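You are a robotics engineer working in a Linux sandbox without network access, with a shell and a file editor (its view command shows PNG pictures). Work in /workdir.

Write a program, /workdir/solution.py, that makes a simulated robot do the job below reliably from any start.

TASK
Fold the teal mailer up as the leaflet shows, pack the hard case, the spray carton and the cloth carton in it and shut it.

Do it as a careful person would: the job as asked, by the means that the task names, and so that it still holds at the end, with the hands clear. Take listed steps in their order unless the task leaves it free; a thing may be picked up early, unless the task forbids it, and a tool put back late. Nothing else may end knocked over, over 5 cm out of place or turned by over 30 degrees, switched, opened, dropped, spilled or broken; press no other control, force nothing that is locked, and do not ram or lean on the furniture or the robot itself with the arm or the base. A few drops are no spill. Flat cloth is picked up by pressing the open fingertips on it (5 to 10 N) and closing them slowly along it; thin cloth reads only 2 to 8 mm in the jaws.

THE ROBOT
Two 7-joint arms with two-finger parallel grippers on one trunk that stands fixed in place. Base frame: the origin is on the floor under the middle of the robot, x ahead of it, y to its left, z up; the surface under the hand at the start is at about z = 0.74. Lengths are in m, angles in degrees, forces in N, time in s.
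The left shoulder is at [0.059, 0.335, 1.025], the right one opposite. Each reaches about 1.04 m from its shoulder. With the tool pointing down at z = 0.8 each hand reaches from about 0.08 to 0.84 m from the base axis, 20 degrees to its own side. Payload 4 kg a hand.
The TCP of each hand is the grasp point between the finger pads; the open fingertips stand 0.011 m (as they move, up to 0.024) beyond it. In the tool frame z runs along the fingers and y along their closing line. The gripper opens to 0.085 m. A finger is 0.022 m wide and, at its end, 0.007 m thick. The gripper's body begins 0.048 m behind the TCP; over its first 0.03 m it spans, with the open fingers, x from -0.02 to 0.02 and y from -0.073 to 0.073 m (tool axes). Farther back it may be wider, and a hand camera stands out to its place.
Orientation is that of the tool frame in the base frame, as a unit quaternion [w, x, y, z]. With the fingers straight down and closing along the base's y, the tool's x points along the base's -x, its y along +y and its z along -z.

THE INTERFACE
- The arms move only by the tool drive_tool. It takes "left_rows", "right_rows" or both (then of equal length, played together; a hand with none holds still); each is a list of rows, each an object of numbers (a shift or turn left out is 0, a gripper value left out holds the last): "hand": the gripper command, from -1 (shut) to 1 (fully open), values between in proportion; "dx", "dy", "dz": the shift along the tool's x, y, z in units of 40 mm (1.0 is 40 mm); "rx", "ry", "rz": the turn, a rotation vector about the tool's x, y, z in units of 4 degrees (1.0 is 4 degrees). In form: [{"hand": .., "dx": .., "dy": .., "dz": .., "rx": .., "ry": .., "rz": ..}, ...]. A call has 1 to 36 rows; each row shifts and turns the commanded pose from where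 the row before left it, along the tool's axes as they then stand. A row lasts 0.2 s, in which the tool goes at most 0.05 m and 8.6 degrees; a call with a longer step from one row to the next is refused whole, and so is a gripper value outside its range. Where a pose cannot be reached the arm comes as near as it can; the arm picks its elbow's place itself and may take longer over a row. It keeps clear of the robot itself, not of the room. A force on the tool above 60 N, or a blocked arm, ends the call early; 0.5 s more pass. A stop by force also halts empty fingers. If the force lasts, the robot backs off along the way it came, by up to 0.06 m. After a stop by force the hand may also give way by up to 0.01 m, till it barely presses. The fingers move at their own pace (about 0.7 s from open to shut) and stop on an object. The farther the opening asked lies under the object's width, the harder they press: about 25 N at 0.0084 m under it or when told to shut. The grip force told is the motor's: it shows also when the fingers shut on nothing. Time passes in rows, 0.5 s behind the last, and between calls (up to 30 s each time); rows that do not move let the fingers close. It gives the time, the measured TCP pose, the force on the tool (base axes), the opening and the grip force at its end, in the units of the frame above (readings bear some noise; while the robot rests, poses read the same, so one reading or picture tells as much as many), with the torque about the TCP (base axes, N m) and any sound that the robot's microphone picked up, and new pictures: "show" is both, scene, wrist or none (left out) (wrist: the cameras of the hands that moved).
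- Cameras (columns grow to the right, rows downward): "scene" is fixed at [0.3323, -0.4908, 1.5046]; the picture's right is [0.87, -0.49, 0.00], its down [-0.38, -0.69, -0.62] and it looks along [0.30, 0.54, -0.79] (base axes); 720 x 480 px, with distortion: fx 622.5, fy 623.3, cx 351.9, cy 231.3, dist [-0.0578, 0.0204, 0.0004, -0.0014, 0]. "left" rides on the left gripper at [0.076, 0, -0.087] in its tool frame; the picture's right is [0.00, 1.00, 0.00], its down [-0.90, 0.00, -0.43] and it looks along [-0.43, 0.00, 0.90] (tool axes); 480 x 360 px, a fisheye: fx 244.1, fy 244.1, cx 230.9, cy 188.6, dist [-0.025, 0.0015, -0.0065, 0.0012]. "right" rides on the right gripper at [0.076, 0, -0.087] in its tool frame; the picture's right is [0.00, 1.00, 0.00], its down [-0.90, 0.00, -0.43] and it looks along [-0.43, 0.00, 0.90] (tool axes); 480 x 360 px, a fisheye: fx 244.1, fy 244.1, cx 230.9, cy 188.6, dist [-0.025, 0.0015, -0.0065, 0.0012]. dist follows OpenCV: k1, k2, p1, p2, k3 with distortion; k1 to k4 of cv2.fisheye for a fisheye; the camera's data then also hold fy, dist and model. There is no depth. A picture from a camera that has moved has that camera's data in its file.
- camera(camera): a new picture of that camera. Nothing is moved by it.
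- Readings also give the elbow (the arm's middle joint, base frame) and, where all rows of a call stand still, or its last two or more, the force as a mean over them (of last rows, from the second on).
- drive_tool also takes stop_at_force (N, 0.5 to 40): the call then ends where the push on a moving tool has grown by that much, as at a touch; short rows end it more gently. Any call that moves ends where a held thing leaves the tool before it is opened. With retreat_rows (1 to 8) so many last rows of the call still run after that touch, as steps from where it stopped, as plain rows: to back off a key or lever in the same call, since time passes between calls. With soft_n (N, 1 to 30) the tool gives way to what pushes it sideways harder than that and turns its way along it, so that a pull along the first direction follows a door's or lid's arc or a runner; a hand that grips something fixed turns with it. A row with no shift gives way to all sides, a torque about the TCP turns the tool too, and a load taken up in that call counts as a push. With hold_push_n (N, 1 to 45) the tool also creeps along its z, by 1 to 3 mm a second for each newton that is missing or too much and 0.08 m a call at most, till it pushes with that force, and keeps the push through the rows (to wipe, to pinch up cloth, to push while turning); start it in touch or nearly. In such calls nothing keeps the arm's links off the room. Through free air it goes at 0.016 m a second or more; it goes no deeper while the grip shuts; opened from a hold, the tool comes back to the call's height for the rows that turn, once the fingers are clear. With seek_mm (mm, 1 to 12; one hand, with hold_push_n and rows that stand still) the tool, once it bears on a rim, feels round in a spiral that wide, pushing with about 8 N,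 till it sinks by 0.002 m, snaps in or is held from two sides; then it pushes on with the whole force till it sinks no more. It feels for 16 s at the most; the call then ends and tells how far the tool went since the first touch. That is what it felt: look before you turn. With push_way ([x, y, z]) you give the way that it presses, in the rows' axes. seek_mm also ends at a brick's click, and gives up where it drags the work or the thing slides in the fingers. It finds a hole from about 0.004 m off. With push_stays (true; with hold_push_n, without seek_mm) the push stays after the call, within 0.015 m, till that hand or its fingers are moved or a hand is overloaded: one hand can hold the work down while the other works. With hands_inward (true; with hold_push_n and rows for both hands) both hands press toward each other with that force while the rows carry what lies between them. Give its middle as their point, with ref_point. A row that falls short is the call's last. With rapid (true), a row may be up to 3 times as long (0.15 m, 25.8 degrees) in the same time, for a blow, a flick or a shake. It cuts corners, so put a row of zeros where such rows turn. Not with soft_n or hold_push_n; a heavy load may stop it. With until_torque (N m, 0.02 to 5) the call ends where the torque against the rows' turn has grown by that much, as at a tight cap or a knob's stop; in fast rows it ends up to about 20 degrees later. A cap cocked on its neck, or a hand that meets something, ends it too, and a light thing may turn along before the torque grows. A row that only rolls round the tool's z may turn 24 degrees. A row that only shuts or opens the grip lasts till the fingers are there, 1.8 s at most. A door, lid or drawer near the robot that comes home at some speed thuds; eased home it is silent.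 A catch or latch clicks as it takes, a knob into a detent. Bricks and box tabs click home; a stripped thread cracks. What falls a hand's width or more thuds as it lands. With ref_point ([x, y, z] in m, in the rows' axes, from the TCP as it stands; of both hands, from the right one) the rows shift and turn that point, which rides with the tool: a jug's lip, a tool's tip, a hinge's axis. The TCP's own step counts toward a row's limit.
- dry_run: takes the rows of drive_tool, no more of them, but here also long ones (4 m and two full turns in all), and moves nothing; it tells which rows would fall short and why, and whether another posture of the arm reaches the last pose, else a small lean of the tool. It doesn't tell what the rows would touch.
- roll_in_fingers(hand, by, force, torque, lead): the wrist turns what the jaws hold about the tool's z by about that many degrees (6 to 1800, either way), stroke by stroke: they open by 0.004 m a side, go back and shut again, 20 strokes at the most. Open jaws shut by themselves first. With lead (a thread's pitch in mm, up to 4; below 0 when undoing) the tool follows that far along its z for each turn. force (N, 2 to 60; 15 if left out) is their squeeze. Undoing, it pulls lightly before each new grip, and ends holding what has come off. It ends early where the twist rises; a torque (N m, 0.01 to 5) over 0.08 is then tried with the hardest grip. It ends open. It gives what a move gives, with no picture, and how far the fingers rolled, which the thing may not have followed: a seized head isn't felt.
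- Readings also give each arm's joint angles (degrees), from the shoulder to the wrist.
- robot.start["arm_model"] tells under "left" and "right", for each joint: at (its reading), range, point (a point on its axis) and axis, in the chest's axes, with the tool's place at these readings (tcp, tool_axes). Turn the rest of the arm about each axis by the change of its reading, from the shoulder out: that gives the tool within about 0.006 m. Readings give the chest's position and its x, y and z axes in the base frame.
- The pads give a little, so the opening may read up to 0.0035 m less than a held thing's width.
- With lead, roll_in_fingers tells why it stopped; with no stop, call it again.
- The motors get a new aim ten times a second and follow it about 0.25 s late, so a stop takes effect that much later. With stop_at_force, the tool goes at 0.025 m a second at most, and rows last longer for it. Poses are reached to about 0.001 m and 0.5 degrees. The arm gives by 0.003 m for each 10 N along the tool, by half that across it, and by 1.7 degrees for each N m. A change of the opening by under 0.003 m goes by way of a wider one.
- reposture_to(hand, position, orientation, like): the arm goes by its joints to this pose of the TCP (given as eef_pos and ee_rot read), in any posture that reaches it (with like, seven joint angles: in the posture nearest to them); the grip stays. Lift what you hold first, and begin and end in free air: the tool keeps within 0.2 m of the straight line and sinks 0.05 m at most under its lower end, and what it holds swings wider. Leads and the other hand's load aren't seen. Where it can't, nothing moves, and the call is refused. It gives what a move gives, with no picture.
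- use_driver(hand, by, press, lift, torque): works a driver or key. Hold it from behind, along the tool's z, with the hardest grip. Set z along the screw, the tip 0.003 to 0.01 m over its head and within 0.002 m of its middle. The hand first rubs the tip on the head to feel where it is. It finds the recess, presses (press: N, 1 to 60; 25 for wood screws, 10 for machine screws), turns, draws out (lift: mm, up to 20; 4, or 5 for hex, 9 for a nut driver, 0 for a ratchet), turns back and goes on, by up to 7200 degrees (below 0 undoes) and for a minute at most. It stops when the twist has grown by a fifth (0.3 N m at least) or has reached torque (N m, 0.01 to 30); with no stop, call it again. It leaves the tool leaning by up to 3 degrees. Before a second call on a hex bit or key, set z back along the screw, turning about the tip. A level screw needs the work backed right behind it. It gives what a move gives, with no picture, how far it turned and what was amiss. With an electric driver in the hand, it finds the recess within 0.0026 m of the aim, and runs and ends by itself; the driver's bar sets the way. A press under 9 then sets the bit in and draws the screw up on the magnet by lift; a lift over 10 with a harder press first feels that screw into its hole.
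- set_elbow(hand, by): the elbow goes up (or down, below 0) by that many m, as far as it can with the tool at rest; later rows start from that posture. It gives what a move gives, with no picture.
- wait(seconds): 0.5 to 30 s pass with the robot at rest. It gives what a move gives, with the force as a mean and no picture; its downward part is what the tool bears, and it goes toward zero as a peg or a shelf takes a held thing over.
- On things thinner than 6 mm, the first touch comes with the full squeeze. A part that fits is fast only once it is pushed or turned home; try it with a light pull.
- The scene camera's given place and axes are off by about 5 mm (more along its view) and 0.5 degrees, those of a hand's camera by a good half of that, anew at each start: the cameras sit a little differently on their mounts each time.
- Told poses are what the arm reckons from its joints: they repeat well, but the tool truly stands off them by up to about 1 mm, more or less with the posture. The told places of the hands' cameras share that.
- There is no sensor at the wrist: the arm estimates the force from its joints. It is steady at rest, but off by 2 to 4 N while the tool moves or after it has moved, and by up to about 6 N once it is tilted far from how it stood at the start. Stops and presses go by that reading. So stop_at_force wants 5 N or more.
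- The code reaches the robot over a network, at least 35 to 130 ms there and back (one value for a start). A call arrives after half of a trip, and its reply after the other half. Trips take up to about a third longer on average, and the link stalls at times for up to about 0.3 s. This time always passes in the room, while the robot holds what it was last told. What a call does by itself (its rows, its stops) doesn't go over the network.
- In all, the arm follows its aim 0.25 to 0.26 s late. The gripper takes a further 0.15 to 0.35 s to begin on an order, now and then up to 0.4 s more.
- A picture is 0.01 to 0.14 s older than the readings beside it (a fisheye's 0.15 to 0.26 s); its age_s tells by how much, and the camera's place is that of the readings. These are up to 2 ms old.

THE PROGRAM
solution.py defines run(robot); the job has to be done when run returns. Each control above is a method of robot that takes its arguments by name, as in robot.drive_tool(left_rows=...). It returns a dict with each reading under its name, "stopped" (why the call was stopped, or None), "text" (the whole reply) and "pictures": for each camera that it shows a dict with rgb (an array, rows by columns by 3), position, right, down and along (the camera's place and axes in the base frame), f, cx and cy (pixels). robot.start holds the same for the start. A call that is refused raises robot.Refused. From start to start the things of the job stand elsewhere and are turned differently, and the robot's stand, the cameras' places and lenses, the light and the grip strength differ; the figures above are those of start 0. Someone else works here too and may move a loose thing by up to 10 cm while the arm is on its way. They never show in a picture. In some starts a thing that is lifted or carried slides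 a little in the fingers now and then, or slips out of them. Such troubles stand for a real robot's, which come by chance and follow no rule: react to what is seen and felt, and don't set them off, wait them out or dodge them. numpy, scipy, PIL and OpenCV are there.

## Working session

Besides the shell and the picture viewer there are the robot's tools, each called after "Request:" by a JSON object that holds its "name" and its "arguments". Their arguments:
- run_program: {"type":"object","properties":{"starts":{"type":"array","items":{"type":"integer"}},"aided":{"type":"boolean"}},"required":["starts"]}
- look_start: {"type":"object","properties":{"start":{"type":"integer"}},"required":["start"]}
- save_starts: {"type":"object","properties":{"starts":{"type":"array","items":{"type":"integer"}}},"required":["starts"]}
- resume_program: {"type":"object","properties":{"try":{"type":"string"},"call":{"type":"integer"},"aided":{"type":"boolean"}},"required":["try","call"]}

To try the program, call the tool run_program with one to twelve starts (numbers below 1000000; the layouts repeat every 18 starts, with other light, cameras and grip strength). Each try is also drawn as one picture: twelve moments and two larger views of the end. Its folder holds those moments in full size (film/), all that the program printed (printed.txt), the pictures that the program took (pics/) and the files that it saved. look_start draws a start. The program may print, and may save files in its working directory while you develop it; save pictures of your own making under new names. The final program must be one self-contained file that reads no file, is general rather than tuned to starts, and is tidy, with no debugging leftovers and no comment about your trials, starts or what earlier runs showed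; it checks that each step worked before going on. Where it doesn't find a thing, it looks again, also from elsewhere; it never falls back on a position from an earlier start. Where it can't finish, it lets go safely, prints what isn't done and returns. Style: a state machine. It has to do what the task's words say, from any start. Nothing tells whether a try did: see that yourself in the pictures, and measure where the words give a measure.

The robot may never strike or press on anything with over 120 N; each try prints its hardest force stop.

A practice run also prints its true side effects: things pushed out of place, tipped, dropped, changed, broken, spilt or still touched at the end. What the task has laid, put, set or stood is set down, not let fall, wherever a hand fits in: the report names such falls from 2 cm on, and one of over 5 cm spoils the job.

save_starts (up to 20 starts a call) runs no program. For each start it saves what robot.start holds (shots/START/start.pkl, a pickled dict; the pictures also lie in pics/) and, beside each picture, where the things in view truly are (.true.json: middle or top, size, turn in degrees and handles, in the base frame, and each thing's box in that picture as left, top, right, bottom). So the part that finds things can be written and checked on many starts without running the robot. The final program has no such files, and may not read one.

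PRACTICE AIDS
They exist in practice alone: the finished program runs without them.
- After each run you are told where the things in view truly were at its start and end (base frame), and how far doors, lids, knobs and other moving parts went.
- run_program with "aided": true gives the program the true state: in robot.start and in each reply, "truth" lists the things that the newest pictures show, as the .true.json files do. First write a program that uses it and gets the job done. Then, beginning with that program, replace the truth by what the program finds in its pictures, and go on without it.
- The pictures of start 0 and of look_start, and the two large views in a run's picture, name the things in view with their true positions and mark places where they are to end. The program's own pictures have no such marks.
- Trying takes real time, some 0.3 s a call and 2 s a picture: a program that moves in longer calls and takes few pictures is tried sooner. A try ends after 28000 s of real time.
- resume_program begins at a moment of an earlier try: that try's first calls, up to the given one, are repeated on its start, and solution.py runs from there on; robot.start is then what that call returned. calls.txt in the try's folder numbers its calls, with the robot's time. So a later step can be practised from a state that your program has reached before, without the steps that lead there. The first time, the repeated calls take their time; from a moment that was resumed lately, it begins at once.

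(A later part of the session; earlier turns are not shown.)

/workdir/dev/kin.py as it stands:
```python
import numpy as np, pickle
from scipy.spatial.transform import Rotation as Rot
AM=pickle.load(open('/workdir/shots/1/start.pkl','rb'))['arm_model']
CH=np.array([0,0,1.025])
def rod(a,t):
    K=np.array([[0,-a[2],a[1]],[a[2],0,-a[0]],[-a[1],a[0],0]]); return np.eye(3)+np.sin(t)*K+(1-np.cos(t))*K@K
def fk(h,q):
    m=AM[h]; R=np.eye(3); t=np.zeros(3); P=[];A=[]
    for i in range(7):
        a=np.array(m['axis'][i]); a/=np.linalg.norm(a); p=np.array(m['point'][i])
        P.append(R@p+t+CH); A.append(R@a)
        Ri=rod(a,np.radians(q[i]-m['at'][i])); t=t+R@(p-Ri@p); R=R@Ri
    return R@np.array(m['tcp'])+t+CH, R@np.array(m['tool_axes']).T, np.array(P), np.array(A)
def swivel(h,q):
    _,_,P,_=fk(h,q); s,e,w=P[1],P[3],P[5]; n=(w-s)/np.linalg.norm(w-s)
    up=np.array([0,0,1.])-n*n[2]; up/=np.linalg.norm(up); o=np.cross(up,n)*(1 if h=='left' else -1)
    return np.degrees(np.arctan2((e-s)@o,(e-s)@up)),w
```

```bash
cd /workdir && cat src/p1_model.py && cat src/p3_job.py
```

```text
# ---------------------------------------------------------------- the mailer's shape

Panel = namedtuple("Panel", "parent hinge outward outline")


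def make_panels():
    """The flat blank: each panel's parent, a point on its crease, the way it leaves it, and its outline."""
    def both(half):
        return half + [(-u, v) for u, v in reversed(half)]
    panels = {
        "floor": Panel(None, (0, 0), (0, 1), both([(103.2, -56.5), (103.2, 56.5)])),
        "front wall": Panel("floor", (0, -56.5), (0, -1), both([(4, -110), (10, -119), (100, -119), (100, -56.5)])),
        "back wall": Panel("floor", (0, 56.5), (0, 1), both([(100, 56.5), (100, 119.5)])),
        "lid": Panel("back wall", (0, 119.5), (0, 1), both([(92.2, 119.5), (92.2, 229.1)])),
        "tuck flap": Panel("lid", (0, 229.1), (0, 1), both([(85, 229.1), (85, 267), (79, 280), (66, 285.5)]))}
    for hand, s in SIDE.items():
        for name, parent, outline in (
                ("front ear", "front wall", [(100, -119), (125, -118), (150, -104.5), (150, -59.5), (100, -59.5)]),
                ("back ear", "back wall", [(100, 59.5), (150, 59.5), (150, 104.5), (125, 118), (100, 119)]),
                ("lid wing", "lid", [(92.2, 121), (107, 125), (120, 133), (135, 152), (144, 169), (144, 203),
                                     (92.2, 222)]),
                ("outer wall", "floor", [(103.2, -58), (166.2, -58), (166.2, 58), (103.2, 58)]),
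                ("wall top", hand + " outer wall", [(166.2, -58), (173.2, -58), (173.2, 58), (166.2, 58)]),
                ("inner wall", hand + " wall top", [(173.2, -53), (233, -51), (233, 51), (173.2, 53)])):
            panels[hand + " " + name] = Panel(parent, (s * outline[0][0], 0), (s, 0),
                                              [(s * u, v) for u, v in outline][::s])
    return panels


PANELS = make_panels()


def panel_places(pose, folds):
    """For each panel the turn and shift that take its flat (u, v, 0) into the base frame."""
    places = {None: (turn(EZ, pose[2]), np.array([pose[0], pose[1], TABLE + 1.5]))}
    for name, panel in PANELS.items():
        R, t = places[panel.parent]
        fold = turn([panel.outward[1], -panel.outward[0], 0], folds.get(name, 0.0))
        hinge = np.array([*panel.hinge, 0.0])
        places[name] = R @ fold, t + R @ (hinge - fold @ hinge)
    return places


# Size; whether it is gripped end to end, and how deep; its place in the box and its underside's height when let go.
Item = namedtuple("Item", "size lengthwise depth place")
ITEMS = {"hard case": Item((155, 52, 34), False, 15, (0, 3, 6)),
         "spray carton": Item((85, 28, 22), False, 8, (37, -21, 18)),
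         "cloth carton": Item((66, 38, 18), True, 7, (-43, -23, 17))}


# ---------------------------------------------------------------- the job

TIP_CORNERS = np.array([(x, s * y, z) for x in (-11, 11) for s in (-1, 1) for y, z in ((7, 0), (15, -8))], float)
OVERHANG = 42.0


def on_face(frame, spot, outward, R, pace=SLOW):
    """The aim at which the shut fingers' foremost corner touches a face at that spot."""
    corners = TIP_CORNERS @ R.T
    return frame.aim(np.asarray(spot) - corners[np.argmin(corners @ outward)], R, pace=pace)


def wall_face(end, angle, u, r):
    """A spot on the outside of the front (end -1) or back (end 1) wall, and the outward direction there."""
    outward = np.array([0, end * sin(angle), -cos(angle)])
    return np.array([u, end * (56.5 + r * cos(angle)), 1.5 + r * sin(angle)]) + 1.5 * outward, outward


def side_spot(angle, r=130.0):
    """A spot r from the floor on the outside of the side, with the outer wall at this angle."""
    return np.array([103.2, 0, 1.5]) + turn(EY, -angle) @ [r, 0, -1.5]


def lid_spot(angle, r, off=0.0):
    """A spot r from the lid's crease and `off` outside its middle plane, with the lid folded by this angle."""
    return np.array([0, 56.5 - r * sin(angle) + off * cos(angle), 64.5 + r * cos(angle) + off * sin(angle)])


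class Job:
    def __init__(self, robot):
        self.robot = robot
        self.arms = Arms(robot)

    def frame(self, hand="right"):
        """The mailer's frame, mirrored so that u points to that hand's side."""
        return Frame(*self.pose, SIDE[hand])

    def unfurl(self):
        self.arms.move({h: [Aim(gap=0.0)] for h in HANDS})
        for hand in HANDS:
            self.arms.repose(hand, Frame(450, 20, -90, SIDE[hand]).aim((200, 0, 250), attitude(135)))

    def slide(self, route):
        """Cages the flat blank by two opposite inside corners and takes it through these poses."""
        middle = (self.pose[2] + route[-1][2]) / 2
        pair = max((1, -1), key=lambda s: abs(sin(middle + 23 * s)))
        seat, carry = {}, {}
        for su in (1, -1):
            sign = np.array([su, su * pair, 0])
            hand = "left" if sin(middle + bearing(sign * [158, 69, 0])) > 0 else "right"
            R = attitude(90 * round((45 * SIDE[hand] - middle) / 90))
            corner = sign * ([150.8, 58.8, 0] + np.abs(R @ [11, 7.5, 0]))
            here, there = self.frame(), Frame(*route[-1])
            beside = corner + 12 * sign
            seat[hand] = [here.aim(beside + 120 * EZ, R), here.aim(beside + 15 * EZ, R), here.aim(beside, R, pace=CREEP),
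                          PAUSE, here.aim(corner, R, pace=CREEP)]
            carry[hand] = [Frame(*pose).aim(corner, R, pace=SLOW) for pose in route]
            carry[hand] += [PAUSE, PAUSE, there.aim(beside, R, pace=CREEP), there.aim(beside + 150 * EZ, R)]
        self.arms.move(seat)
        self.note("seated")  #D
        self.arms.move(carry)

    def align(self):
        self.look()
        goal = np.array([self.edge + 119 - OVERHANG, self.middle, self.pose[2] + wrap(-90 - self.pose[2])])
        n = max(2, int(abs(goal[2] - self.pose[2]) / 5) + 2)
        self.slide(np.linspace(self.pose, goal, n)[1:])
        self.look()

    def press(self, hand, u, v, lean, gap=0.0, toward=0.0):
        """Aims that pin the card at (u, v), counted toward that hand's side, to the table."""
        frame, R = self.frame(hand), attitude(0, lean, toward)
        return [frame.aim((u, v, w), R, gap, pace, at=(11, 0)) for w, pace in ((70, FAST), (12, BRISK), (-11, CREEP))]

    def lift_off(self, hand, by=80.0):
        return [self.arms.shifted(hand, 20 * EZ, pace=SLOW), self.arms.shifted(hand, by * EZ)]

    def raise_back(self):
        """Tips the blank over the table's edge to get a finger under the tuck flap, and creases the back wall."""
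        arms, left, right = self.arms, self.frame("left"), self.frame("right")
        depth = 0.36 * (self.edge + 109 - self.pose[0]) - 2
        tip = [left.aim((-25, -116, w), attitude(0), pace=pace) for w, pace in ((120, FAST), (10, BRISK), (-depth, 3))]
        hold = self.press("left", 40, -28, 10)

        def under(angle, depth=25.0):
            R = attitude(90 + angle, np.interp(angle, [20, 70], [70, 50]))
            return right.aim(wall_face(1, angle, 85, 197)[0] + R @ [0, 0, depth], R, 85.0, BRISK, at=(0, 42.5))
        beside, sweep = under(18, -20), [under(angle) for angle in span(18, 95, 7)]
        arms.repose("left", tip[0], *hold)
        arms.repose("right", beside._replace(p=beside.p + 50 * EZ), *sweep[::3])
        arms.move({"left": tip[1:], "right": [beside]})
        self.note("tipped", "right")  #D
        arms.go("right", under(18))
        arms.go("left", tip[1]._replace(pace=3), *hold)
        self.note("held", "right")  #D
        arms.go("right", *sweep, *[PAUSE] * 8, *sweep[:2:-1], under(38), under(38, -25))
        self.note("back free", "left")  #D
        arms.go("left", *self.lift_off("left"))
        self.look()

    def set_back(self):
        """Folds the back wall far over, so that it springs back to upright."""
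        arms, right = self.arms, self.frame("right")
        lift, push = attitude(180, 45), attitude(180, 20)

        def under(angle, u=67.0):
            spot = wall_face(1, angle, u, 203)[0] + [0, 13 * sin(angle), -18 - 15 * cos(angle)]
            return right.aim(spot, lift, pace=BRISK)

        def over(angle, pace=SLOW):
            return on_face(right, *wall_face(1, angle, -40, 56), push, pace)
        leaning = [on_face(right, *wall_face(1, angle, 67, 195), lift, BRISK) for angle in span(84, 124, 7)]
        hold = self.press("left", 205, 0, 10, 85.0)
        arms.repose("left", offset(hold[0], 60 * EZ), *hold)
        arms.repose("right", offset(under(30, 170), 70 * EZ), under(30, 115), under(84), over(130), over(160))
        arms.move({"left": hold, "right": [under(30, 115), under(30)]})
        arms.go("right", *map(under, span(30, 84, 7)), *leaning)
        arms.go("right", over(128, BRISK), over(143), over(170, 3))
        arms.wait(6)
        arms.go("right", over(177, 3))
        arms.wait(12)
        self.note("back deep", "left")  #D
        arms.go("right", over(150), over(130), *leaning[::-1], under(80), under(70))
        arms.go("right", arms.shifted("right", right.axes @ [130, 0, 0]))
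        self.look()

    def front_grip(self, hand, angle, gap, pace=SLOW):
        """The aim at which that hand has the front wall, standing at this angle, between its pads."""
        R = turn(EX, 90 - angle) @ attitude(90 + 90 * SIDE[hand], np.interp(angle, [55, 90], [0, 18]))
        spot, outward = wall_face(-1, angle, 52, 37)
        return self.frame(hand).aim(spot - 1.5 * outward, R, gap, pace)

    def raise_front(self):
        """Lifts the overhanging front wall and takes the mailer by it to the work place."""
        arms, left, right = self.arms, self.frame("left"), self.frame("right")
        R = attitude(180, 37, -90)

        def under(angle, depth=12.0, below=0.0):
            return right.aim(wall_face(-1, angle, 52, 62.5)[0] + R @ [0, -below, depth], R, 30.0, SLOW, at=(0, -15))
        start = under(0, 12, 5)
        beside = offset(start, right.axes @ [0, -12, 0], BRISK)
        path = [right.aim((52, -135, 70), attitude(180, 15, -90), 30.0), offset(beside, 35 * EZ, BRISK),
                beside, start, *map(under, span(0, 53, 6)), under(53, 25.5)]
        upright = [self.front_grip("right", angle, 0.0) for angle in span(53, 90, 8)]
        hold = self.press("left", 55, 0, 25, toward=40)
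        arms.move({"left": hold, "right": [right.aim((200, 0, 170), attitude(180, 15))]})
        arms.repose("right", right.aim((90, -125, 150), attitude(180)), *path, *upright)
        arms.go("right", *path[:3], PAUSE, *path[3:])
        arms.go("right", self.front_grip("right", 53, 0.0, 3), PAUSE, PAUSE)
        self.note("pinched", "right")  #D
        arms.go("left", hold[1]._replace(pace=SLOW), hold[0], left.aim((150, 60, 190), attitude(0)))
        arms.go("right", *upright)
        self.look()

    def carry(self, hand, goal):
        """Takes the mailer, pinched by its front wall, to another place on the table."""
        here, there, aim = self.frame(), Frame(*goal), self.arms.aim[hand]
        end = Aim(there.point(here.local(aim.p)), there.axes @ here.axes.T @ aim.R, pace=SLOW)
        self.arms.go(hand, self.arms.shifted(hand, 15 * EZ, pace=SLOW), offset(end, 15 * EZ, BRISK), end)
        self.pose = np.array(goal, float)

    def to_work(self):
        self.carry("right", (min(485, self.edge + 185), self.middle - 85, -90))
        loose = self.front_grip("right", 53, 50.0)
        self.arms.go("right", *[self.front_grip("right", angle, 0.0) for angle in span(90, 53, 8)], Aim(gap=50.0),
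                     offset(loose, -50 * loose.R[:, 2], BRISK), self.frame().aim((200, -60, 170), attitude(180, 15)))
        self.look()

    def regrip_front(self):
        arms = self.arms
        loose = self.front_grip("right", 50, 55.0)
        before = offset(loose, -50 * loose.R[:, 2])
        upright = [self.front_grip("right", angle, 0.0) for angle in span(50, 90, 8)]
        arms.go("right", self.frame().aim((200, -60, 170), attitude(180, 15)))
        arms.repose("right", self.frame().aim((90, -125, 150), attitude(180)), before, loose, *upright)
        arms.go("right", before, loose, PAUSE, self.front_grip("right", 50, 0.0, 3), PAUSE, PAUSE)
        self.note("pinched", "right")  #D
        arms.go("right", *upright)
        arms.go("left", *self.lift_off("left"))
        self.look()
        self.present("right")

    def present(self, holder, x=505.0, aside=30.0):
        """Sets the held mailer where the other hand has room to work on its side, and pins it to the table."""
        self.carry(holder, (x, self.middle - 55 - aside * SIDE[holder], -90))
        self.arms.go(holder, self.arms.shifted(holder, -6 * EZ, pace=CREEP))
        self.look()

    def fold_flap(self, hand, end, hinge, height, reach, first, last):
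        """Pushes a flap with an upright crease round and far over, so that it springs back to square."""
        arms, frame = self.arms, self.frame(hand)

        def behind(angle, out=0.0, up=0.0, pace=SLOW):
            outward, r = np.array([sin(angle), end * cos(angle), 0]), reach + out
            spot = np.array([hinge + r * cos(angle), end * (56.5 - r * sin(angle)), height + up]) + 1.5 * outward
            toward = np.interp(angle, [-40, 0, 150], [25, 0, -45] if end > 0 else [0, 0, 20])
            return on_face(frame, spot, outward, attitude(toward, 40 if end > 0 else 30, toward), pace)
        above, sweep = behind(first, 8, 50, FAST), [behind(angle) for angle in span(first, last, 18)]
        clear = frame.aim((200, 0, height + 72), attitude(0, 30))
        arms.repose(hand, clear, above, *sweep[::3], sweep[-1])
        arms.go(hand, offset(above, frame.axes @ [70, 0, 0]), above, behind(first), *sweep)
        arms.wait(8)
        self.note("flap held", hand, OTHER[hand])  #D
        arms.go(hand, *map(behind, span(last, 60, 18)), behind(60, 8, 62, BRISK), clear)
        self.note("flap free", hand, OTHER[hand])  #D

    def fold_ears(self, hand):
        self.fold_flap(hand, 1, 100, 28, 32, -70, 163)
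        self.fold_flap(hand, -1, 100, 28, 32, -20, 159)

    def fold_wing(self, hand):
        self.fold_flap(hand, 1, 92.2, 122, 36, -30, 166)

    def hand_over(self, hand, *place):
        arms, frame, other = self.arms, self.frame(hand), OTHER[hand]
        grasp, loose = self.front_grip(hand, 90, 0.0, CREEP), self.front_grip(hand, 81, 35.0)
        arms.repose(hand, offset(loose, frame.axes @ [45, -10, 60]), grasp)
        arms.go(hand, loose, grasp, *[PAUSE] * 4)
        arms.go(other, arms.shifted(other, 6 * EZ), Aim(gap=35.0), *self.lift_off(other, 70),
                arms.shifted(other, frame.axes @ [-110, 0, 70], 0.0))
        self.present(hand, *place)

    def raise_side(self, hand):
        """Gets a finger under the side's free end and creases the outer wall."""
        arms, frame, holder = self.arms, self.frame(hand), OTHER[hand]

        def under(angle, depth=12.0, pace=SLOW):
            R = attitude(90, 90 - np.clip(angle, 55, 80))
            return frame.aim(side_spot(angle) + R @ [0, 0, depth], R, 30.0, pace, at=(0, 15))
        beside = offset(under(7), frame.axes @ [18, 0, 0], BRISK)
        up = [under(angle) for angle in span(9, 88, 5)]
        back = [*[under(angle, pace=BRISK) for angle in span(88, 35, 10)], under(35, -25, BRISK)]
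        arms.repose(hand, offset(beside, frame.axes @ [-20, 0, 110]), beside, *up, *back)
        arms.go(hand, offset(beside, 40 * EZ, BRISK), beside)
        down = arms.aim[holder]
        arms.go(holder, arms.shifted(holder, 35 * EZ, pace=CREEP))
        arms.go(hand, under(7))
        arms.move({hand: [under(9)], holder: [down._replace(pace=CREEP)]})
        arms.go(hand, *up, *back, offset(back[-1], 30 * EZ))
        self.note("side raised", hand, holder)  #D

    def square_back(self, hand, angle):
        """Brings the back wall up to this angle, by a light push on the lid's wing."""
        frame, R = self.frame(hand), attitude(90, 30)
        path = [frame.aim((u, v, 130), R, 0.0, pace, at=(-11, 0)) for u, v, pace in
                ((200, 100, FAST), (122, 100, BRISK), (122, 72, SLOW), (122, 58 + 128 * cos(angle), 3))]
        self.arms.go(hand, *path, PAUSE, *path[-2::-1])
        self.note("squared", hand, OTHER[hand])  #D

    def astride(self, hand, gap, w, lean=0, pace=CREEP):
        """The aim with one finger outside the upright side wall, the other inside, and their tips at height w."""
        R = turn(EY, lean) @ attitude(90, 33, -90)
        return self.frame(hand).aim([104.7 - gap * cos(lean), 3, w], R, gap, pace, at=(-11, -gap / 2))

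    def roll_side(self, hand):
        """Aims that stand the side up and roll its inner wall over the ears."""
        frame, R = self.frame(hand), turn(EY, 20) @ attitude(90, 33, -90)

        def at_rim(angle, off=0.0):
            return frame.aim(side_spot(angle) + R @ [0, off, 16], R, 60.0, BRISK, at=(0, -43))

        def over(angle):
            spot = [103.2 - 52 * sin(angle), 0, 64.5 + 52 * cos(angle) + 1.5 * sin(angle)]
            return frame.aim(spot, R, 60.0, SLOW, at=(-11, -30 - 9 * cos(angle)))
        return [at_rim(33, 5), *map(at_rim, span(33, 80, 7)), *map(over, [0, *span(0, 90, 12)])]

    def cradle_side(self, hand):
        """Aims that stand a side up again that has been rolled and has sprung open."""
        def under(angle):
            R, gap = turn(EY, 74 - 0.6 * angle) @ attitude(90, 33, -90), np.interp(angle, [60, 90], [85, 60])
            return self.frame(hand).aim(side_spot(angle, 46), R, gap, SLOW, at=(-11, gap / 2))
        return [under(angle) for angle in span(30, 90, 10)]

    def latch(self, hand, up):
        """After the aims `up`, squeezes the side and eases it till its tabs drop in their slots."""
        arms, frame, astride = self.arms, self.frame(hand), partial(self.astride, hand)
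        down = [astride(52, 55, 15), astride(46, 42, 8), astride(38, 36, 4), astride(32, 22), astride(32, 12)]
        home = astride(10.5, 12)
        away = [Aim(gap=32.0), astride(32, 36, pace=SLOW), astride(32, 74, pace=BRISK),
                frame.aim((190, -40, 130), attitude(90, 10, -90), 32.0)]
        arms.repose(hand, offset(up[0], -60 * up[0].R[:, 2]), *up, *down, *away, offset(away[-1], 140 * EZ))
        arms.go(hand, *up)
        self.note("up", hand, OTHER[hand])  #D
        arms.go(hand, *down, *[PAUSE] * 8)
        self.note("down", hand)  #D
        clicks = arms.heard.count("click")
        arms.go(hand, astride(22, 12), astride(16, 12), home._replace(gap=5.0), PAUSE,
                *[Aim(gap=gap) for gap in span(5, 13, 1)], PAUSE)
        for gap in (9.8, 9.2, 10.4, 8.6):
            self.note("squeezed", hand)  #D
            if arms.heard.count("click") > clicks:
                break
            # The tabs hover: with the wall over the slots, the palm drives them in.
            arms.go(hand, Aim(gap=gap), PAUSE, arms.shifted(hand, -20 * EZ, pace=3), *[PAUSE] * 8)
            self.note("pecked", hand)  #D
            arms.go(hand, home._replace(gap=gap), Aim(gap=14.0))
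        arms.go(hand, *away)
        self.note("side done", hand)  #D

    def crease_lid(self):
        """Takes the tuck flap and bends it forward and the lid back, out of the way for packing."""
        arms, right = self.arms, self.frame("right")

        def grip(share, gap=0.0, pace=SLOW):
            lid, flap = -70 * share, 55 * share
            spot = lid_spot(lid, 109.6) + 24 * np.array([0, -sin(flap), cos(flap)]) + 22 * EX
            return right.aim(spot, turn(EX, flap) @ attitude(180, 14), gap, pace)
        sweep, start = [grip(share) for share in span(0, 1, 0.1)], grip(0, 60.0, BRISK)
        arms.repose("right", offset(start, right.axes @ [60, 0, 70]), start, *sweep[::3])
        arms.go("right", offset(start, 55 * EZ), start, PAUSE, grip(0, pace=3), *[PAUSE] * 4)
        self.note("tuck pinched", "right")  #D
        arms.go("right", *sweep, *[PAUSE] * 5)
        self.note("tuck bent", "right", "scene")  #D
        loose = grip(0.56, 60.0)
        arms.go("right", *map(grip, span(1, 0.56, 0.1)), Aim(gap=60.0), offset(loose, -55 * loose.R[:, 2], BRISK))
        self.note("tuck free", "right", "scene")  #D
        arms.move({"left": [Aim(gap=35.0), *self.lift_off("left", 70), arms.shifted("left", right.axes @ [-110, 0, 110])],
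                   "right": [right.aim((200, 0, 230), attitude(180))]})
        self.look()

    def steady(self, hand):
        """Pins the box by the top of that hand's side wall, clear of the opening."""
        frame, R = self.frame(hand), attitude(0, 25)
        path = [frame.aim((u, -5, w), R, 0.0, pace, at=(-11, 0))
                for u, w, pace in ((150, 150, FAST), (99, 90, BRISK), (99, 76, SLOW), (99, 62, CREEP))]
        self.arms.repose(hand, *path)
        self.arms.go(hand, *path[1:], PAUSE)

    def unsteady(self, hand):
        self.arms.go(hand, *self.lift_off(hand, 30), self.frame(hand).aim((220, 0, 180), attitude(0, 10)))

    def pick(self, hand, name, place):
        """Grips the thing as it will be held at `place`, a frame, and lifts it. Returns the aim for there."""
        arms, item = self.arms, ITEMS[name]
        x, y, yaw = self.items[name]
        width = item.size[0 if item.lengthwise else 1]
        R = attitude(90, 12, -90) if item.lengthwise else attitude(0)

        def grip(frame):
            return frame.aim((0, 0, item.size[2] - item.depth), R, width, SLOW)
        # Of the two ways round, take the one that keeps the camera away from the shoulder.
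        away = unit(np.array([x, y]) - shoulder(hand)[:2])
        here = max((grip(Frame(x, y, yaw + half, SIDE[hand])) for half in (0, 180)), key=lambda aim: aim.R[:2, 0] @ away)
        here, there = here._replace(gap=85.0), grip(place)._replace(gap=width - 9)
        arms.repose(hand, offset(here, 110 * EZ), here, offset(there, 90 * EZ), there)
        arms.go(hand, offset(here, 50 * EZ), here, PAUSE, Aim(gap=width - 9))
        self.note("gripped " + name)  #D
        arms.carrying = True
        arms.go(hand, arms.shifted(hand, 15 * EZ, pace=SLOW))
        return there

    def put(self, hand, name, aim, height, *via):
        arms = self.arms
        arms.go(hand, arms.shifted(hand, (height - 15) * EZ, pace=BRISK))
        route = [aim._replace(p=np.r_[p[:2], arms.aim[hand].p[2]], pace=BRISK) for p in (*via, aim.p)]
        arms.go(hand, *route, PAUSE, aim, PAUSE)
        self.note("lowered " + name, hand)  #D
        arms.carrying = False
        arms.go(hand, Aim(gap=aim.gap + 12.5), PAUSE, *self.lift_off(hand, 90))

    def park(self, hand, name, x, y, yaw):
        self.put(hand, name, self.pick(hand, name, Frame(x, y, yaw, SIDE[hand])), 45)

    def pack(self, hand, name):
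        item = ITEMS[name]
        place = Frame(*self.frame().point((*item.place[:2], 0))[:2], self.pose[2], SIDE[hand])
        frame = self.frame(hand)
        there = offset(self.pick(hand, name, place), item.place[2] * EZ, SLOW)
        u, v, _ = frame.local(self.arms.aim[hand].p)
        via = [frame.point((220, v, 0))] * int(u < 220) + [frame.point((220, item.place[1], 0))]
        self.put(hand, name, there, 85, *via)
        self.look()
        self.arms.go(hand, Aim(frame.point((230, item.place[1], 190))))

    def push_back(self, hand):
        """Squares the case up against the back wall, with two fingers."""
        frame, R = self.frame(hand), attitude(90, 3, -90)
        path = [frame.aim((0, v, w), R, 70.0, pace) for v, w, pace in ((-45, 110, FAST), (-36, 70, BRISK), (-36, 22, SLOW))]
        push = frame.aim((0, 3, 20), attitude(90, 20, -90), 70.0, CREEP, at=(11, 0))
        self.arms.repose(hand, *path, push)
        self.arms.go(hand, *path[1:], push, PAUSE)
        self.note("pushed", hand)  #D
        self.arms.go(hand, offset(push, frame.axes @ [0, -6, 5], SLOW), offset(push, frame.axes @ [0, -30, 100], BRISK))
        self.look()

    def shut(self):
        """Brings the lid over with one finger, while the other curls the tuck flap in behind the front wall."""
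        arms, right = self.arms, self.frame("right")

        def behind(lid, r, lean, gap=85.0, pace=SLOW, beyond=0.0):
            R = turn(EX, -lean) @ attitude(0, 14)
            return right.aim(lid_spot(lid, r, 1.5) + 15 * EX + beyond * R[:, 2], R, gap, pace, at=(11, -gap / 2))

        def curl(lid, flap, r, reach, pace=CREEP):
            rear = lid_spot(lid, r, 1.5)
            front = lid_spot(lid, 109.6) + lid_spot(lid + flap, reach, 1.5) - lid_spot(0, 0)
            return behind(lid, r, -bearing((rear - front)[1:]), np.linalg.norm(rear - front), pace)

        def hook(lid):
            return behind(lid, 109.6, 18, beyond=16)
        first = offset(hook(-45), right.axes @ [0, 10, 0], BRISK)
        sweep = [hook(lid) for lid in span(-45, 20, 8)]
        arms.repose("right", offset(first, 100 * EZ), first, *sweep[::3], curl(66, 108, 72, 28))
        arms.go("right", Aim(gap=85.0), first, *sweep)
        self.note("lid 20", "right")  #D
        arms.go("right", behind(30, 88, 22), behind(42, 82, 18), PAUSE)
        self.note("lid 42", "right")  #D
        arms.go("right", curl(44, 70, 78, 32), curl(46, 90, 75, 30), curl(48, 112, 72, 30), *[PAUSE] * 4)
        self.note("curled", "right")  #D
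        arms.go("right", curl(58, 112, 72, 29), curl(64, 111, 72, 28), curl(70, 107, 72, 26), PAUSE)
        self.note("entered", "right")  #D
        arms.go("right", behind(73, 80, 10, 60.0, CREEP), behind(80, 88, 15, 85.0, CREEP), behind(90, 92, 15, pace=CREEP), behind(93, 92, 15, pace=3), PAUSE)
        self.note("down", "right")  #D
        arms.wait(10)
        arms.go("right", *self.lift_off("right", 100))
        self.note("free", "right")  #D
```

```bash
cd /workdir && cat dev/harness.py build.py dev/steps.sh dev/chk.sh dev/fake.py
```

```text
import pickle
CASE, SPRAY, CLOTH = ITEMS
SHORT = lambda n: ''.join(w[0] for w in n[12:].split()).upper()
class Dev(Job):
    truth = {}
    def peek(s, *cams):
        T = {}
        for c in cams:
            r = s.robot.camera(camera=c)
            for t in r.get('truth') or []: T[t['name']] = t
        s.truth.update(T); return T
    def show(s, T):
        m = T.get('teal mailer')
        return (' M %s %g %g ' % ([round(1000 * v) for v in m['centre']], m['yaw'], m['tilt']) if m and any([s.changed('m%d' % i, v) for i, v in enumerate([*(1000 * np.array(m['centre'])), 2 * m['yaw'], m['tilt']])]) else ' ') + ' '.join('%s%.0f' % (SHORT(n), t['now']) for n, t in sorted(T.items()) if 'now' in t and s.changed(n, t['now']))
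    last = {}
    def changed(s, n, v):
        if abs(s.last.get(n, 0) - v) < 1.5: return False
        s.last[n] = v; return True
    def note(s, tag, *cams):
        if getattr(s.robot, 'cloud', 0) is None: return
        a = s.arms; A = turn(EZ, -90); o = '%s t%.0f' % (tag, a.reply['t'])
        for h in HANDS:
            e = (a.measured(h).p - a.aim[h].p) @ A
            if a.aim[h].gap == 0 and 2 < a.measured(h).gap < 4 and np.linalg.norm(e[:2]) < 3: continue
            if np.linalg.norm(e) > 1.2 or abs(a.measured(h).gap - a.aim[h].gap) > 0.7: o += ' %s e%s F%s g%.1f' % (h[0].upper(), e.round(0).astype(int).tolist(), (a.force(h) @ A).round(0).astype(int).tolist(), a.measured(h).gap)
        snd = [l[:60] for l in a.heard.split('\n') if 'sound' in l or 'heard' in l or 'click' in l or 'thud' in l]; 
        print((o + s.show(s.peek(*cams))).replace(', ', ','), snd[getattr(s, 'ns', 0):] or ''); s.ns = len(snd)
    def look(s, *a, **k):
        if getattr(s.robot, 'cloud', 0) is None: return
        T = s.peek('left', 'right')
        if 'teal mailer' not in T or any(n not in s.truth for n in ITEMS): T.update(s.peek('scene'))
        m = T['teal mailer']; c = np.array(m['centre']); u = turn(EZ, m['yaw'])[:, 0]
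        sc = sum((np.array(t['pivot']) - c) @ u * (('right' in n) - ('left' in n)) for n, t in T.items() if 'moves' in t)
        s.pose = np.array([1000 * c[0], 1000 * c[1], wrap(m['yaw'] + (180 if sc < 0 else 0))])
        s.folds = {n[12:]: t['now'] for n, t in s.truth.items() if 'now' in t}
        s.items = {n: (1000 * t['centre'][0], 1000 * t['centre'][1], t['yaw']) for n, t in s.truth.items() if n in ITEMS}
        near = ['%s%s%d/%d' % (n[:2], s.frame().local(1000 * np.array(t['centre'])).round().astype(int).tolist(), wrap(t['yaw'] - s.pose[2], 180), t['tilt']) for n, t in T.items() if n in ITEMS and np.hypot(*(np.array(t['centre']) - c)[:2]) < .13]
        print('look t%.0f' % s.arms.reply['t'] + s.show(T).replace(', ', ','), *near)
    def side(s, h): s.raise_side(h); s.square_back(h, 89.5); s.latch(h, s.roll_side(h))
    def again(s, h): s.square_back(h, 91); s.latch(h, s.cradle_side(h))
    def clicks(s, n):
        if getattr(s.robot, 'cloud', 0) is not None and s.arms.heard.count('click') < n: raise Setback('no click')
    def holding(s, hand, by=0):
        a = s.arms; a.aim[hand] = a.aim[hand]._replace(p=a.aim[hand].p - by * EZ, gap=0.0)
def run(robot):
    j = Dev(robot); j.edge, j.middle = ROOM; j.arms.wall = ROOM[1] + 460
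    if getattr(robot, 'cloud', 0) is None: j.pose = np.array(robot.pose, float); j.items = {'hard case': (500, ROOM[1] + 340, 43), 'spray carton': (500, ROOM[1] - 350, 10), 'cloth carton': (ROOM[0] + 320, ROOM[1] - 220, 22)}
    for st in STEPS:
        try: eval('j.' + st + ('' if '(' in st else '()'))
        except Setback as e: print('SETBACK', st, e); j.note('setback', 'scene'); break
"""build.py E Y steps...  -> aided dev solution.py ('xp' runs dev/x.py)"""
import sys,glob
src=''.join(open(f).read() for f in sorted(glob.glob('/workdir/src/p*.py')))
x=open('/workdir/dev/x.py').read()+'Dev.xp=xp\n' if any(a.startswith('xp') for a in sys.argv[3:]) else ''
open('/workdir/solution.py','w').write(src+open('/workdir/dev/harness.py').read()+x+'ROOM=(%s,%s)\nSTEPS=%r\n'%(sys.argv[1],sys.argv[2],sys.argv[3:]))
S1='unfurl raise_back raise_front to_work set_back regrip_front'
S2='fold_ears("left") hand_over("left") fold_ears("right") side("right") hand_over("right",505,50) side("left") fold_wing("left") hand_over("left",475,0) fold_wing("right") crease_lid'
S3='pack("left",CASE) steady("right") push_back("left") unsteady("left") unsteady("right") pack("right",SPRAY) pack("right",CLOTH) unsteady("right") steady("left") shut unsteady("left")'
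cd /workdir; python3 build.py 400 40 "$@" && python3 dev/dry.py 3 q | grep -v "{'[lr]j4': [0-9]*\(, '[lr]j4': [0-9]*\)\?}"
"""offline kinematic stand-in for the robot: pinv joints + clearances"""
import sys,pickle,numpy as np,traceback
sys.path.insert(0,'/workdir/dev')
from kin import fk,swivel,Rot
from scipy.spatial import cKDTree
LIM=np.array([[-175,175],[-126,126],[-175,175],[2,145],[-175,175],[-117,117],[-175,175]])
def box(x0,x1,y0,y1,h0,h1,s=7):
    g=[np.linspace(a,b,max(2,int(abs(b-a)/s)+1)) for a,b in((x0,x1),(y0,y1),(h0,h1))]
    P=np.stack(np.meshgrid(*g,indexing='ij'),-1); m=np.ones(P.shape[:3],bool); m[1:-1,1:-1,1:-1]=False
    return P[m]
_c={}
def handpts(gap):
    gap=round(gap/5)*5
    if gap not in _c:
        h0=24-(np.sqrt(57.15**2-(gap/2-5.5)**2)-32.9); P=[]
        for s in(1,-1):
            P.append(box(-11,11,s*gap/2,s*(gap/2+7),h0,h0+37)); P.append(box(-11,11,s*gap/2,s*(gap/2+13),h0+6,h0+37))
            for t in np.linspace(0,1,8):
                y=(1-t)*min(73,31+gap/2)+t*62; h=(1-t)*(44+h0)+t*87
                P.append(box(-14-5*t,14+5*t,s*(gap/2*(1-t)),s*y,h-3,h+3))
        P.append(box(-19,19,-62,62,87,105)); P.append(box(60,100,-20,20,105,140)); P.append(box(-54,-32,-20,20,105,145)); P.append(box(38,90,-45,45,150,205))
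        a=np.linspace(0,6.28,28)
        for h in np.arange(105,340,10): r=38 if h<160 else 45; P.append(np.c_[r*np.cos(a),r*np.sin(a),0*a+h])
        P=np.vstack(P); P[:,2]=24-P[:,2]; _c[gap]=P
    return _c[gap]
class Fake:
    class Refused(Exception): pass
    def __init__(s,start,wall=500,quiet=False):
        d=pickle.load(open(f'/workdir/shots/{start}/start.pkl','rb')); s.d=d; s.wall=wall; s.quiet=quiet
        s.q={h:np.array(d[h+'_joint angles'],float) for h in('left','right')}; s.g={h:85. for h in s.q}; s.t=0
        s.c={h:fk(h,s.q[h])[:2] for h in s.q}; s.start={**d,**s.rep()}; s.worst={}; s.cloud=None; s.n=0
    def rep(s):
        r={'t':round(s.t,1),'stopped':None,'text':''}
        for h in s.q:
            p,R=s.c[h]; x=Rot.from_matrix(R).as_quat()
            r.update({h+'_eef_pos':list(p),h+'_ee_rot':[x[3],*x[:3]],h+'_ft_force':[0,0,0],h+'_gripper_width':s.g[h]/1000,h+'_joint angles':list(s.q[h]),h+'_elbow':list(fk(h,s.q[h])[2][3])})
        return r
    def solve(s,h):
        for i in range(3):
            p,R,P,A=fk(h,s.q[h]); J=np.vstack([np.cross(A,p-P).T,A.T]); e=np.r_[s.c[h][0]-p,Rot.from_matrix(s.c[h][1]@R.T).as_rotvec()]
            s.q[h]=s.q[h]+np.degrees(J.T@np.linalg.solve(J@J.T+1e-6*np.eye(6),e))*(0.5 if i==0 else 1)
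    def check(s,m):
        pts={};arm={}
        def low(k,v): m[k]=min(m.get(k,1e9),v)
        for h in s.q:
            p,R,P,A=fk(h,s.q[h]); pts[h]=p*1000+handpts(s.g[h])@R.T; P=P*1000
            t=np.linspace(0,1,12)[:,None]; arm[h]=np.vstack([P[1]+t*(P[3]-P[1]),P[3]+t*(P[5]-P[3]),P[5]+t*(p*1000-130*R[:,2]-P[5])])
            mg=np.minimum(s.q[h]-LIM[:,0],LIM[:,1]-s.q[h]); low(h[0]+'j%d'%(mg.argmin()+1),mg.min())
            low(h[0]+'mast',np.hypot(arm[h][:,0]+80,arm[h][:,1]).min()-80)
        low('wall',min(s.wall-arm['left'][:,1].max()-65,s.wall-pts['left'][:,1].max()))
        if hasattr(s,'room'):
            E,Y=s.room; st=np.array([[E+223,Y-490,z] for z in (780,810,845)])
            low('stack',cKDTree(st).query(arm['right'])[0].min()-50-50); low('table',min(pts[h][pts[h][:,0]>E][:,2].min(initial=999) for h in pts)-740+40)
            low('leaf',min((E+475+0.25*(pts[h][:,2]-740)-pts[h][:,0]).min() for h in pts))
        low('hh',min(99,cKDTree(pts['left']).query(pts['right'],distance_upper_bound=40)[0].min()))
        low('aa',cKDTree(arm['left']).query(arm['right'])[0].min()-95)
    def tell(s,m,what):
        s.n+=1
        st=[f for f in traceback.extract_stack() if f.name not in('move','go','repose','tell','drive_tool','reposture_to','travel')][-1]
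        bad={k:round(v) for k,v in m.items() if v<(10 if 'j' in k else 25)}
        if bad or not s.quiet: print('%3d t%5.1f %-16s L%-4d %-4s'%(s.n,s.t,st.name,st.lineno,what),' '.join('%s sw%3d w%4d%4d%5d'%(h[0],swivel(h,s.q[h])[0],*s.q[h][4:]) for h in s.q),bad or '')
    def drive_tool(s,left_rows=None,right_rows=None,**kw):
        rows={h:r for h,r in(('left',left_rows),('right',right_rows)) if r}; m={}; n=max(map(len,rows.values())); assert n<=36
        for i in range(n):
            for h,r in rows.items():
                r=r[i]; p,R=s.c[h]; d=np.array([r.get(k,0) for k in('dx','dy','dz')])*.04; w=np.array([r.get(k,0) for k in('rx','ry','rz')])*4
                assert np.linalg.norm(d)<=.0501 and np.linalg.norm(w)<=8.6
                s.c[h]=(p+R@d,R@Rot.from_rotvec(np.radians(w)).as_matrix()); s.solve(h)
                if 'hand' in r: s.g[h]=(r['hand']+1)*42.5
            s.check(m)
        s.t+=n*.2+.6; s.tell(m,''.join(h[0] for h in rows)); return s.rep()
    def reposture_to(s,hand,position,orientation,like):
        q0=s.q[hand]; m={}
        for t in np.linspace(0,1,15): s.q[hand]=q0+t*(np.array(like)-q0); s.check(m)
        s.c[hand]=(np.array(position),Rot.from_quat([*orientation[1:],orientation[0]]).as_matrix()); s.solve(hand); s.t+=5; s.tell(m,'rp'+hand[0]); return s.rep()
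    def wait(s,seconds): s.t+=seconds; return s.rep()
    def camera(s,camera): return {**s.rep(),'pictures':{camera:s.d['pictures'][camera]}}
```

```bash
cd /workdir && ls runs | tail -8; ls runs/047_start6 runs/047_start6/pics | head -60; cat runs/047_start6/printed.txt; echo; cat runs/048_start6/printed.txt; echo; cat runs/045_start6/printed.txt
```

```text
041_start6
042_start6
043_start6
044_start6
045_start6
046_start6
047_start6
048_start6
runs/047_start6:
calls.txt
film
film.png
pics
printed.txt
solution.py

runs/047_start6/pics:
331_right.json
331_right.png
332_left.json
332_left.png
333_right.json
333_right.png
341_right.json
341_right.png
343_left.json
343_left.png
344_right.json
344_right.png
351_right.json
351_right.png
353_right.json
353_right.png
355_right.json
355_right.png
357_right.json
357_right.png
359_right.json
359_right.png
363_right.json
363_right.png
365_left.json
365_left.png
366_right.json
366_right.png
look t629 M [481,-24,741] -91 0 BW84 FW83 LLW100 LWT81 L-27 RFE89 RIW96 RLW99 ROW90 RWT83 TF62 ha[-11, 30, 20]0/0 sp[40, -24, 14]1/0
gripped cloth carton t637 R e[0,0,-1] F[0,1,1] g64.9  
lowered cloth carton t648 R e[0,0,0] F[-2,1,1] g64.9 LBE90 LFE89 LIW98 LOW90 
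look t650  ha[-11, 30, 20]0/0 sp[40, -24, 14]1/0 cl[-41, -23, 12]-1/0
lid 20 t665 L e[-1,0,5] F[-1,-2,13] g0.0 BW91 L23 
lid 42 t667 L e[-1,0,5] F[-2,-2,13] g0.0 L39 
curled t670 L e[-1,0,5] F[-2,-2,12] g0.0 R e[-1,-2,1] F[-3,-1,4] g41.6 M [480,-25,741] -92 0 L47 TF109 
entered t673 L e[-1,0,5] F[-1,-2,12] g0.0 R e[-1,-1,1] F[-4,0,2] g46.0 L65 
down t677 L e[-1,0,-1] F[1,0,1] g0.0 R e[-3,9,12] F[-2,9,22] g81.9 M [448,-26,741] -99 0 L66 TF99 
free t690 L41 TF63 
look t692  ha[-8, 28, 20]0/0 sp[40, -25, 14]0/0 cl[-41, -22, 12]-1/0

look t446 M [510,-58,742] -90 0 BW90 FW88 LIW42 LWT54 RBE90 RFE90 RIW96 RLW8 ROW90 RWT84
repose left 117 True fold_flap
flap held t475 M [512,-58,746] -91 3 LBE90 LLW135 L-4 RIW98 RWT81 
flap free t479 M [511,-58,746] -90 3 BW83 LLW83 L-2 
look t496 M [476,-17,742] -90 0 LFE89 LLW79 LOW41
flap held t522 M [477,-16,742] -89 0 RLW154 
flap free t526 M [476,-16,742] -90 0 BW89 RLW92 
tuck pinched t540 L2 
tuck bent t545 BW83 FW90 L-60 TF123 
tuck free t549 BW87 L-30 TF66 
look t553 FW83
repose left 87 True pick
gripped hard case t563 L e[1,1,0] F[0,1,-1] g52.1  
lowered hard case t571 L e[2,3,18] F[-5,-5,31] g52.1 M [478,-208,741] -90 0 LFE96 LIW46 LOW31 
look t574 M [478,-210,741] -90 0 LFE90 LIW49 LOW36 LWT71
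repose left 133 True push_back
pushed t598 R e[0,1,5] F[-1,-1,12] g0.0  
look t600 
gripped spray carton t612 R e[0,0,1] F[0,1,1] g27.9  
lowered spray carton t621 R e[0,-1,0] F[0,1,1] g27.9  
look t623  sp[36, -22, 14]0/0
gripped cloth carton t632 R e[0,0,0] F[0,2,0] g64.9  
lowered cloth carton t644 R e[1,-1,0] F[-1,2,1] g65.1 M [500,-150,796] -63 75 BW90 LIW42 LOW41 LWT52 L-23 
look t646  sp[31, 22, 19]0/75 cl[-5, -47, 9]-29/0
repose right 138 False shut
lid 20 t670 L e[0,6,17] F[-7,-3,29] g0.0 R e[1,-1,-1] F[1,1,1] g84.8 M [513,-157,797] -63 77 LIW38 LOW48 LWT46 
lid 42 t672 L e[0,6,17] F[-6,-3,30] g0.0 R e[1,-1,0] F[0,0,2] g84.8  
curled t675 L e[0,6,17] F[-6,-1,29] g0.0 R e[1,-1,1] F[0,-1,5] g41.2 BW91 
entered t678 L e[3,1,17] F[-1,-6,29] g0.0 R e[-1,4,17] F[-4,-2,37] g44.1 M [512,-159,795] -63 75 FW91 
down t682 L e[3,5,17] F[-2,-2,28] g0.0 R e[1,4,12] F[3,-1,26] g85.3 M [517,-157,796] -61 76 FW83 LIW35 LOW50 LWT43 
free t694 L e[-1,5,17] F[-7,-4,28] g0.0 R e[2,-2,0] F[1,1,1] g84.8 M [517,-156,798] -61 77  
look t696 M [516,-157,796] -62 75 LOW46 sp[31, 23, 20]0/74 cl[-19, -58, 9]-30/0

look t320 M [507,15,742] -90 0 BW81 FW89 LBE92 LFE90 RIW70 RLW8 RWT34
squared t325 R e[1,-1,0] F[-2,1,0] g0.0 BW90 
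repose right 261 True latch
up t346 M [507,15,742] -89 0 RFE90 ROW89 
down t351 R e[2,0,1] F[1,2,5] g32.3 M [507,15,741] -90 0 RIW105 RWT52 
squeezed t355 RIW118 RWT57 
pecked t360 R e[0,1,14] F[4,-4,30] g10.7 M [507,16,742] -89 0 RIW109 RWT70 
squeezed t362 M [507,14,742] -90 0 RIW116 RWT58 
pecked t368 R e[0,1,13] F[1,-3,27] g10.7 M [508,15,742] -89 0 RIW94 RWT86 ['heard: click, click']
squeezed t370 R e[1,0,-1] F[-3,1,-1] g13.7 RWT84 
side done t373 R e[0,0,-1] F[-1,1,0] g31.5  
look t394 M [506,-64,741] -90 0 
side raised t417 RIW96 
squared t422  
repose left 253 True latch
up t437 LIW12 LOW90 LWT78 
down t442 L e[0,0,1] F[-1,-1,3] g31.9 LIW58 LWT99 RBE90 
squeezed t446 LBE90 LIW98 LWT81 ['heard: click, click']
side done t450  
repose left 119 True fold_flap
flap held t479 M [508,-66,742] -90 0 LLW168 L-3 
flap free t483 LLW100 
look t500 M [477,-16,741] -90 0 L-1
flap held t528 M [479,-15,741] -90 0 L-3 RLW166 
flap free t532 L-1 RLW99 
tuck pinched t546  
tuck bent t551 R e[-1,4,13] F[-1,2,17] g4.0 BW83 L-56 TF116 
tuck free t555 M [477,-16,741] -90 0 L-29 TF63 
look t559 RWT83
```

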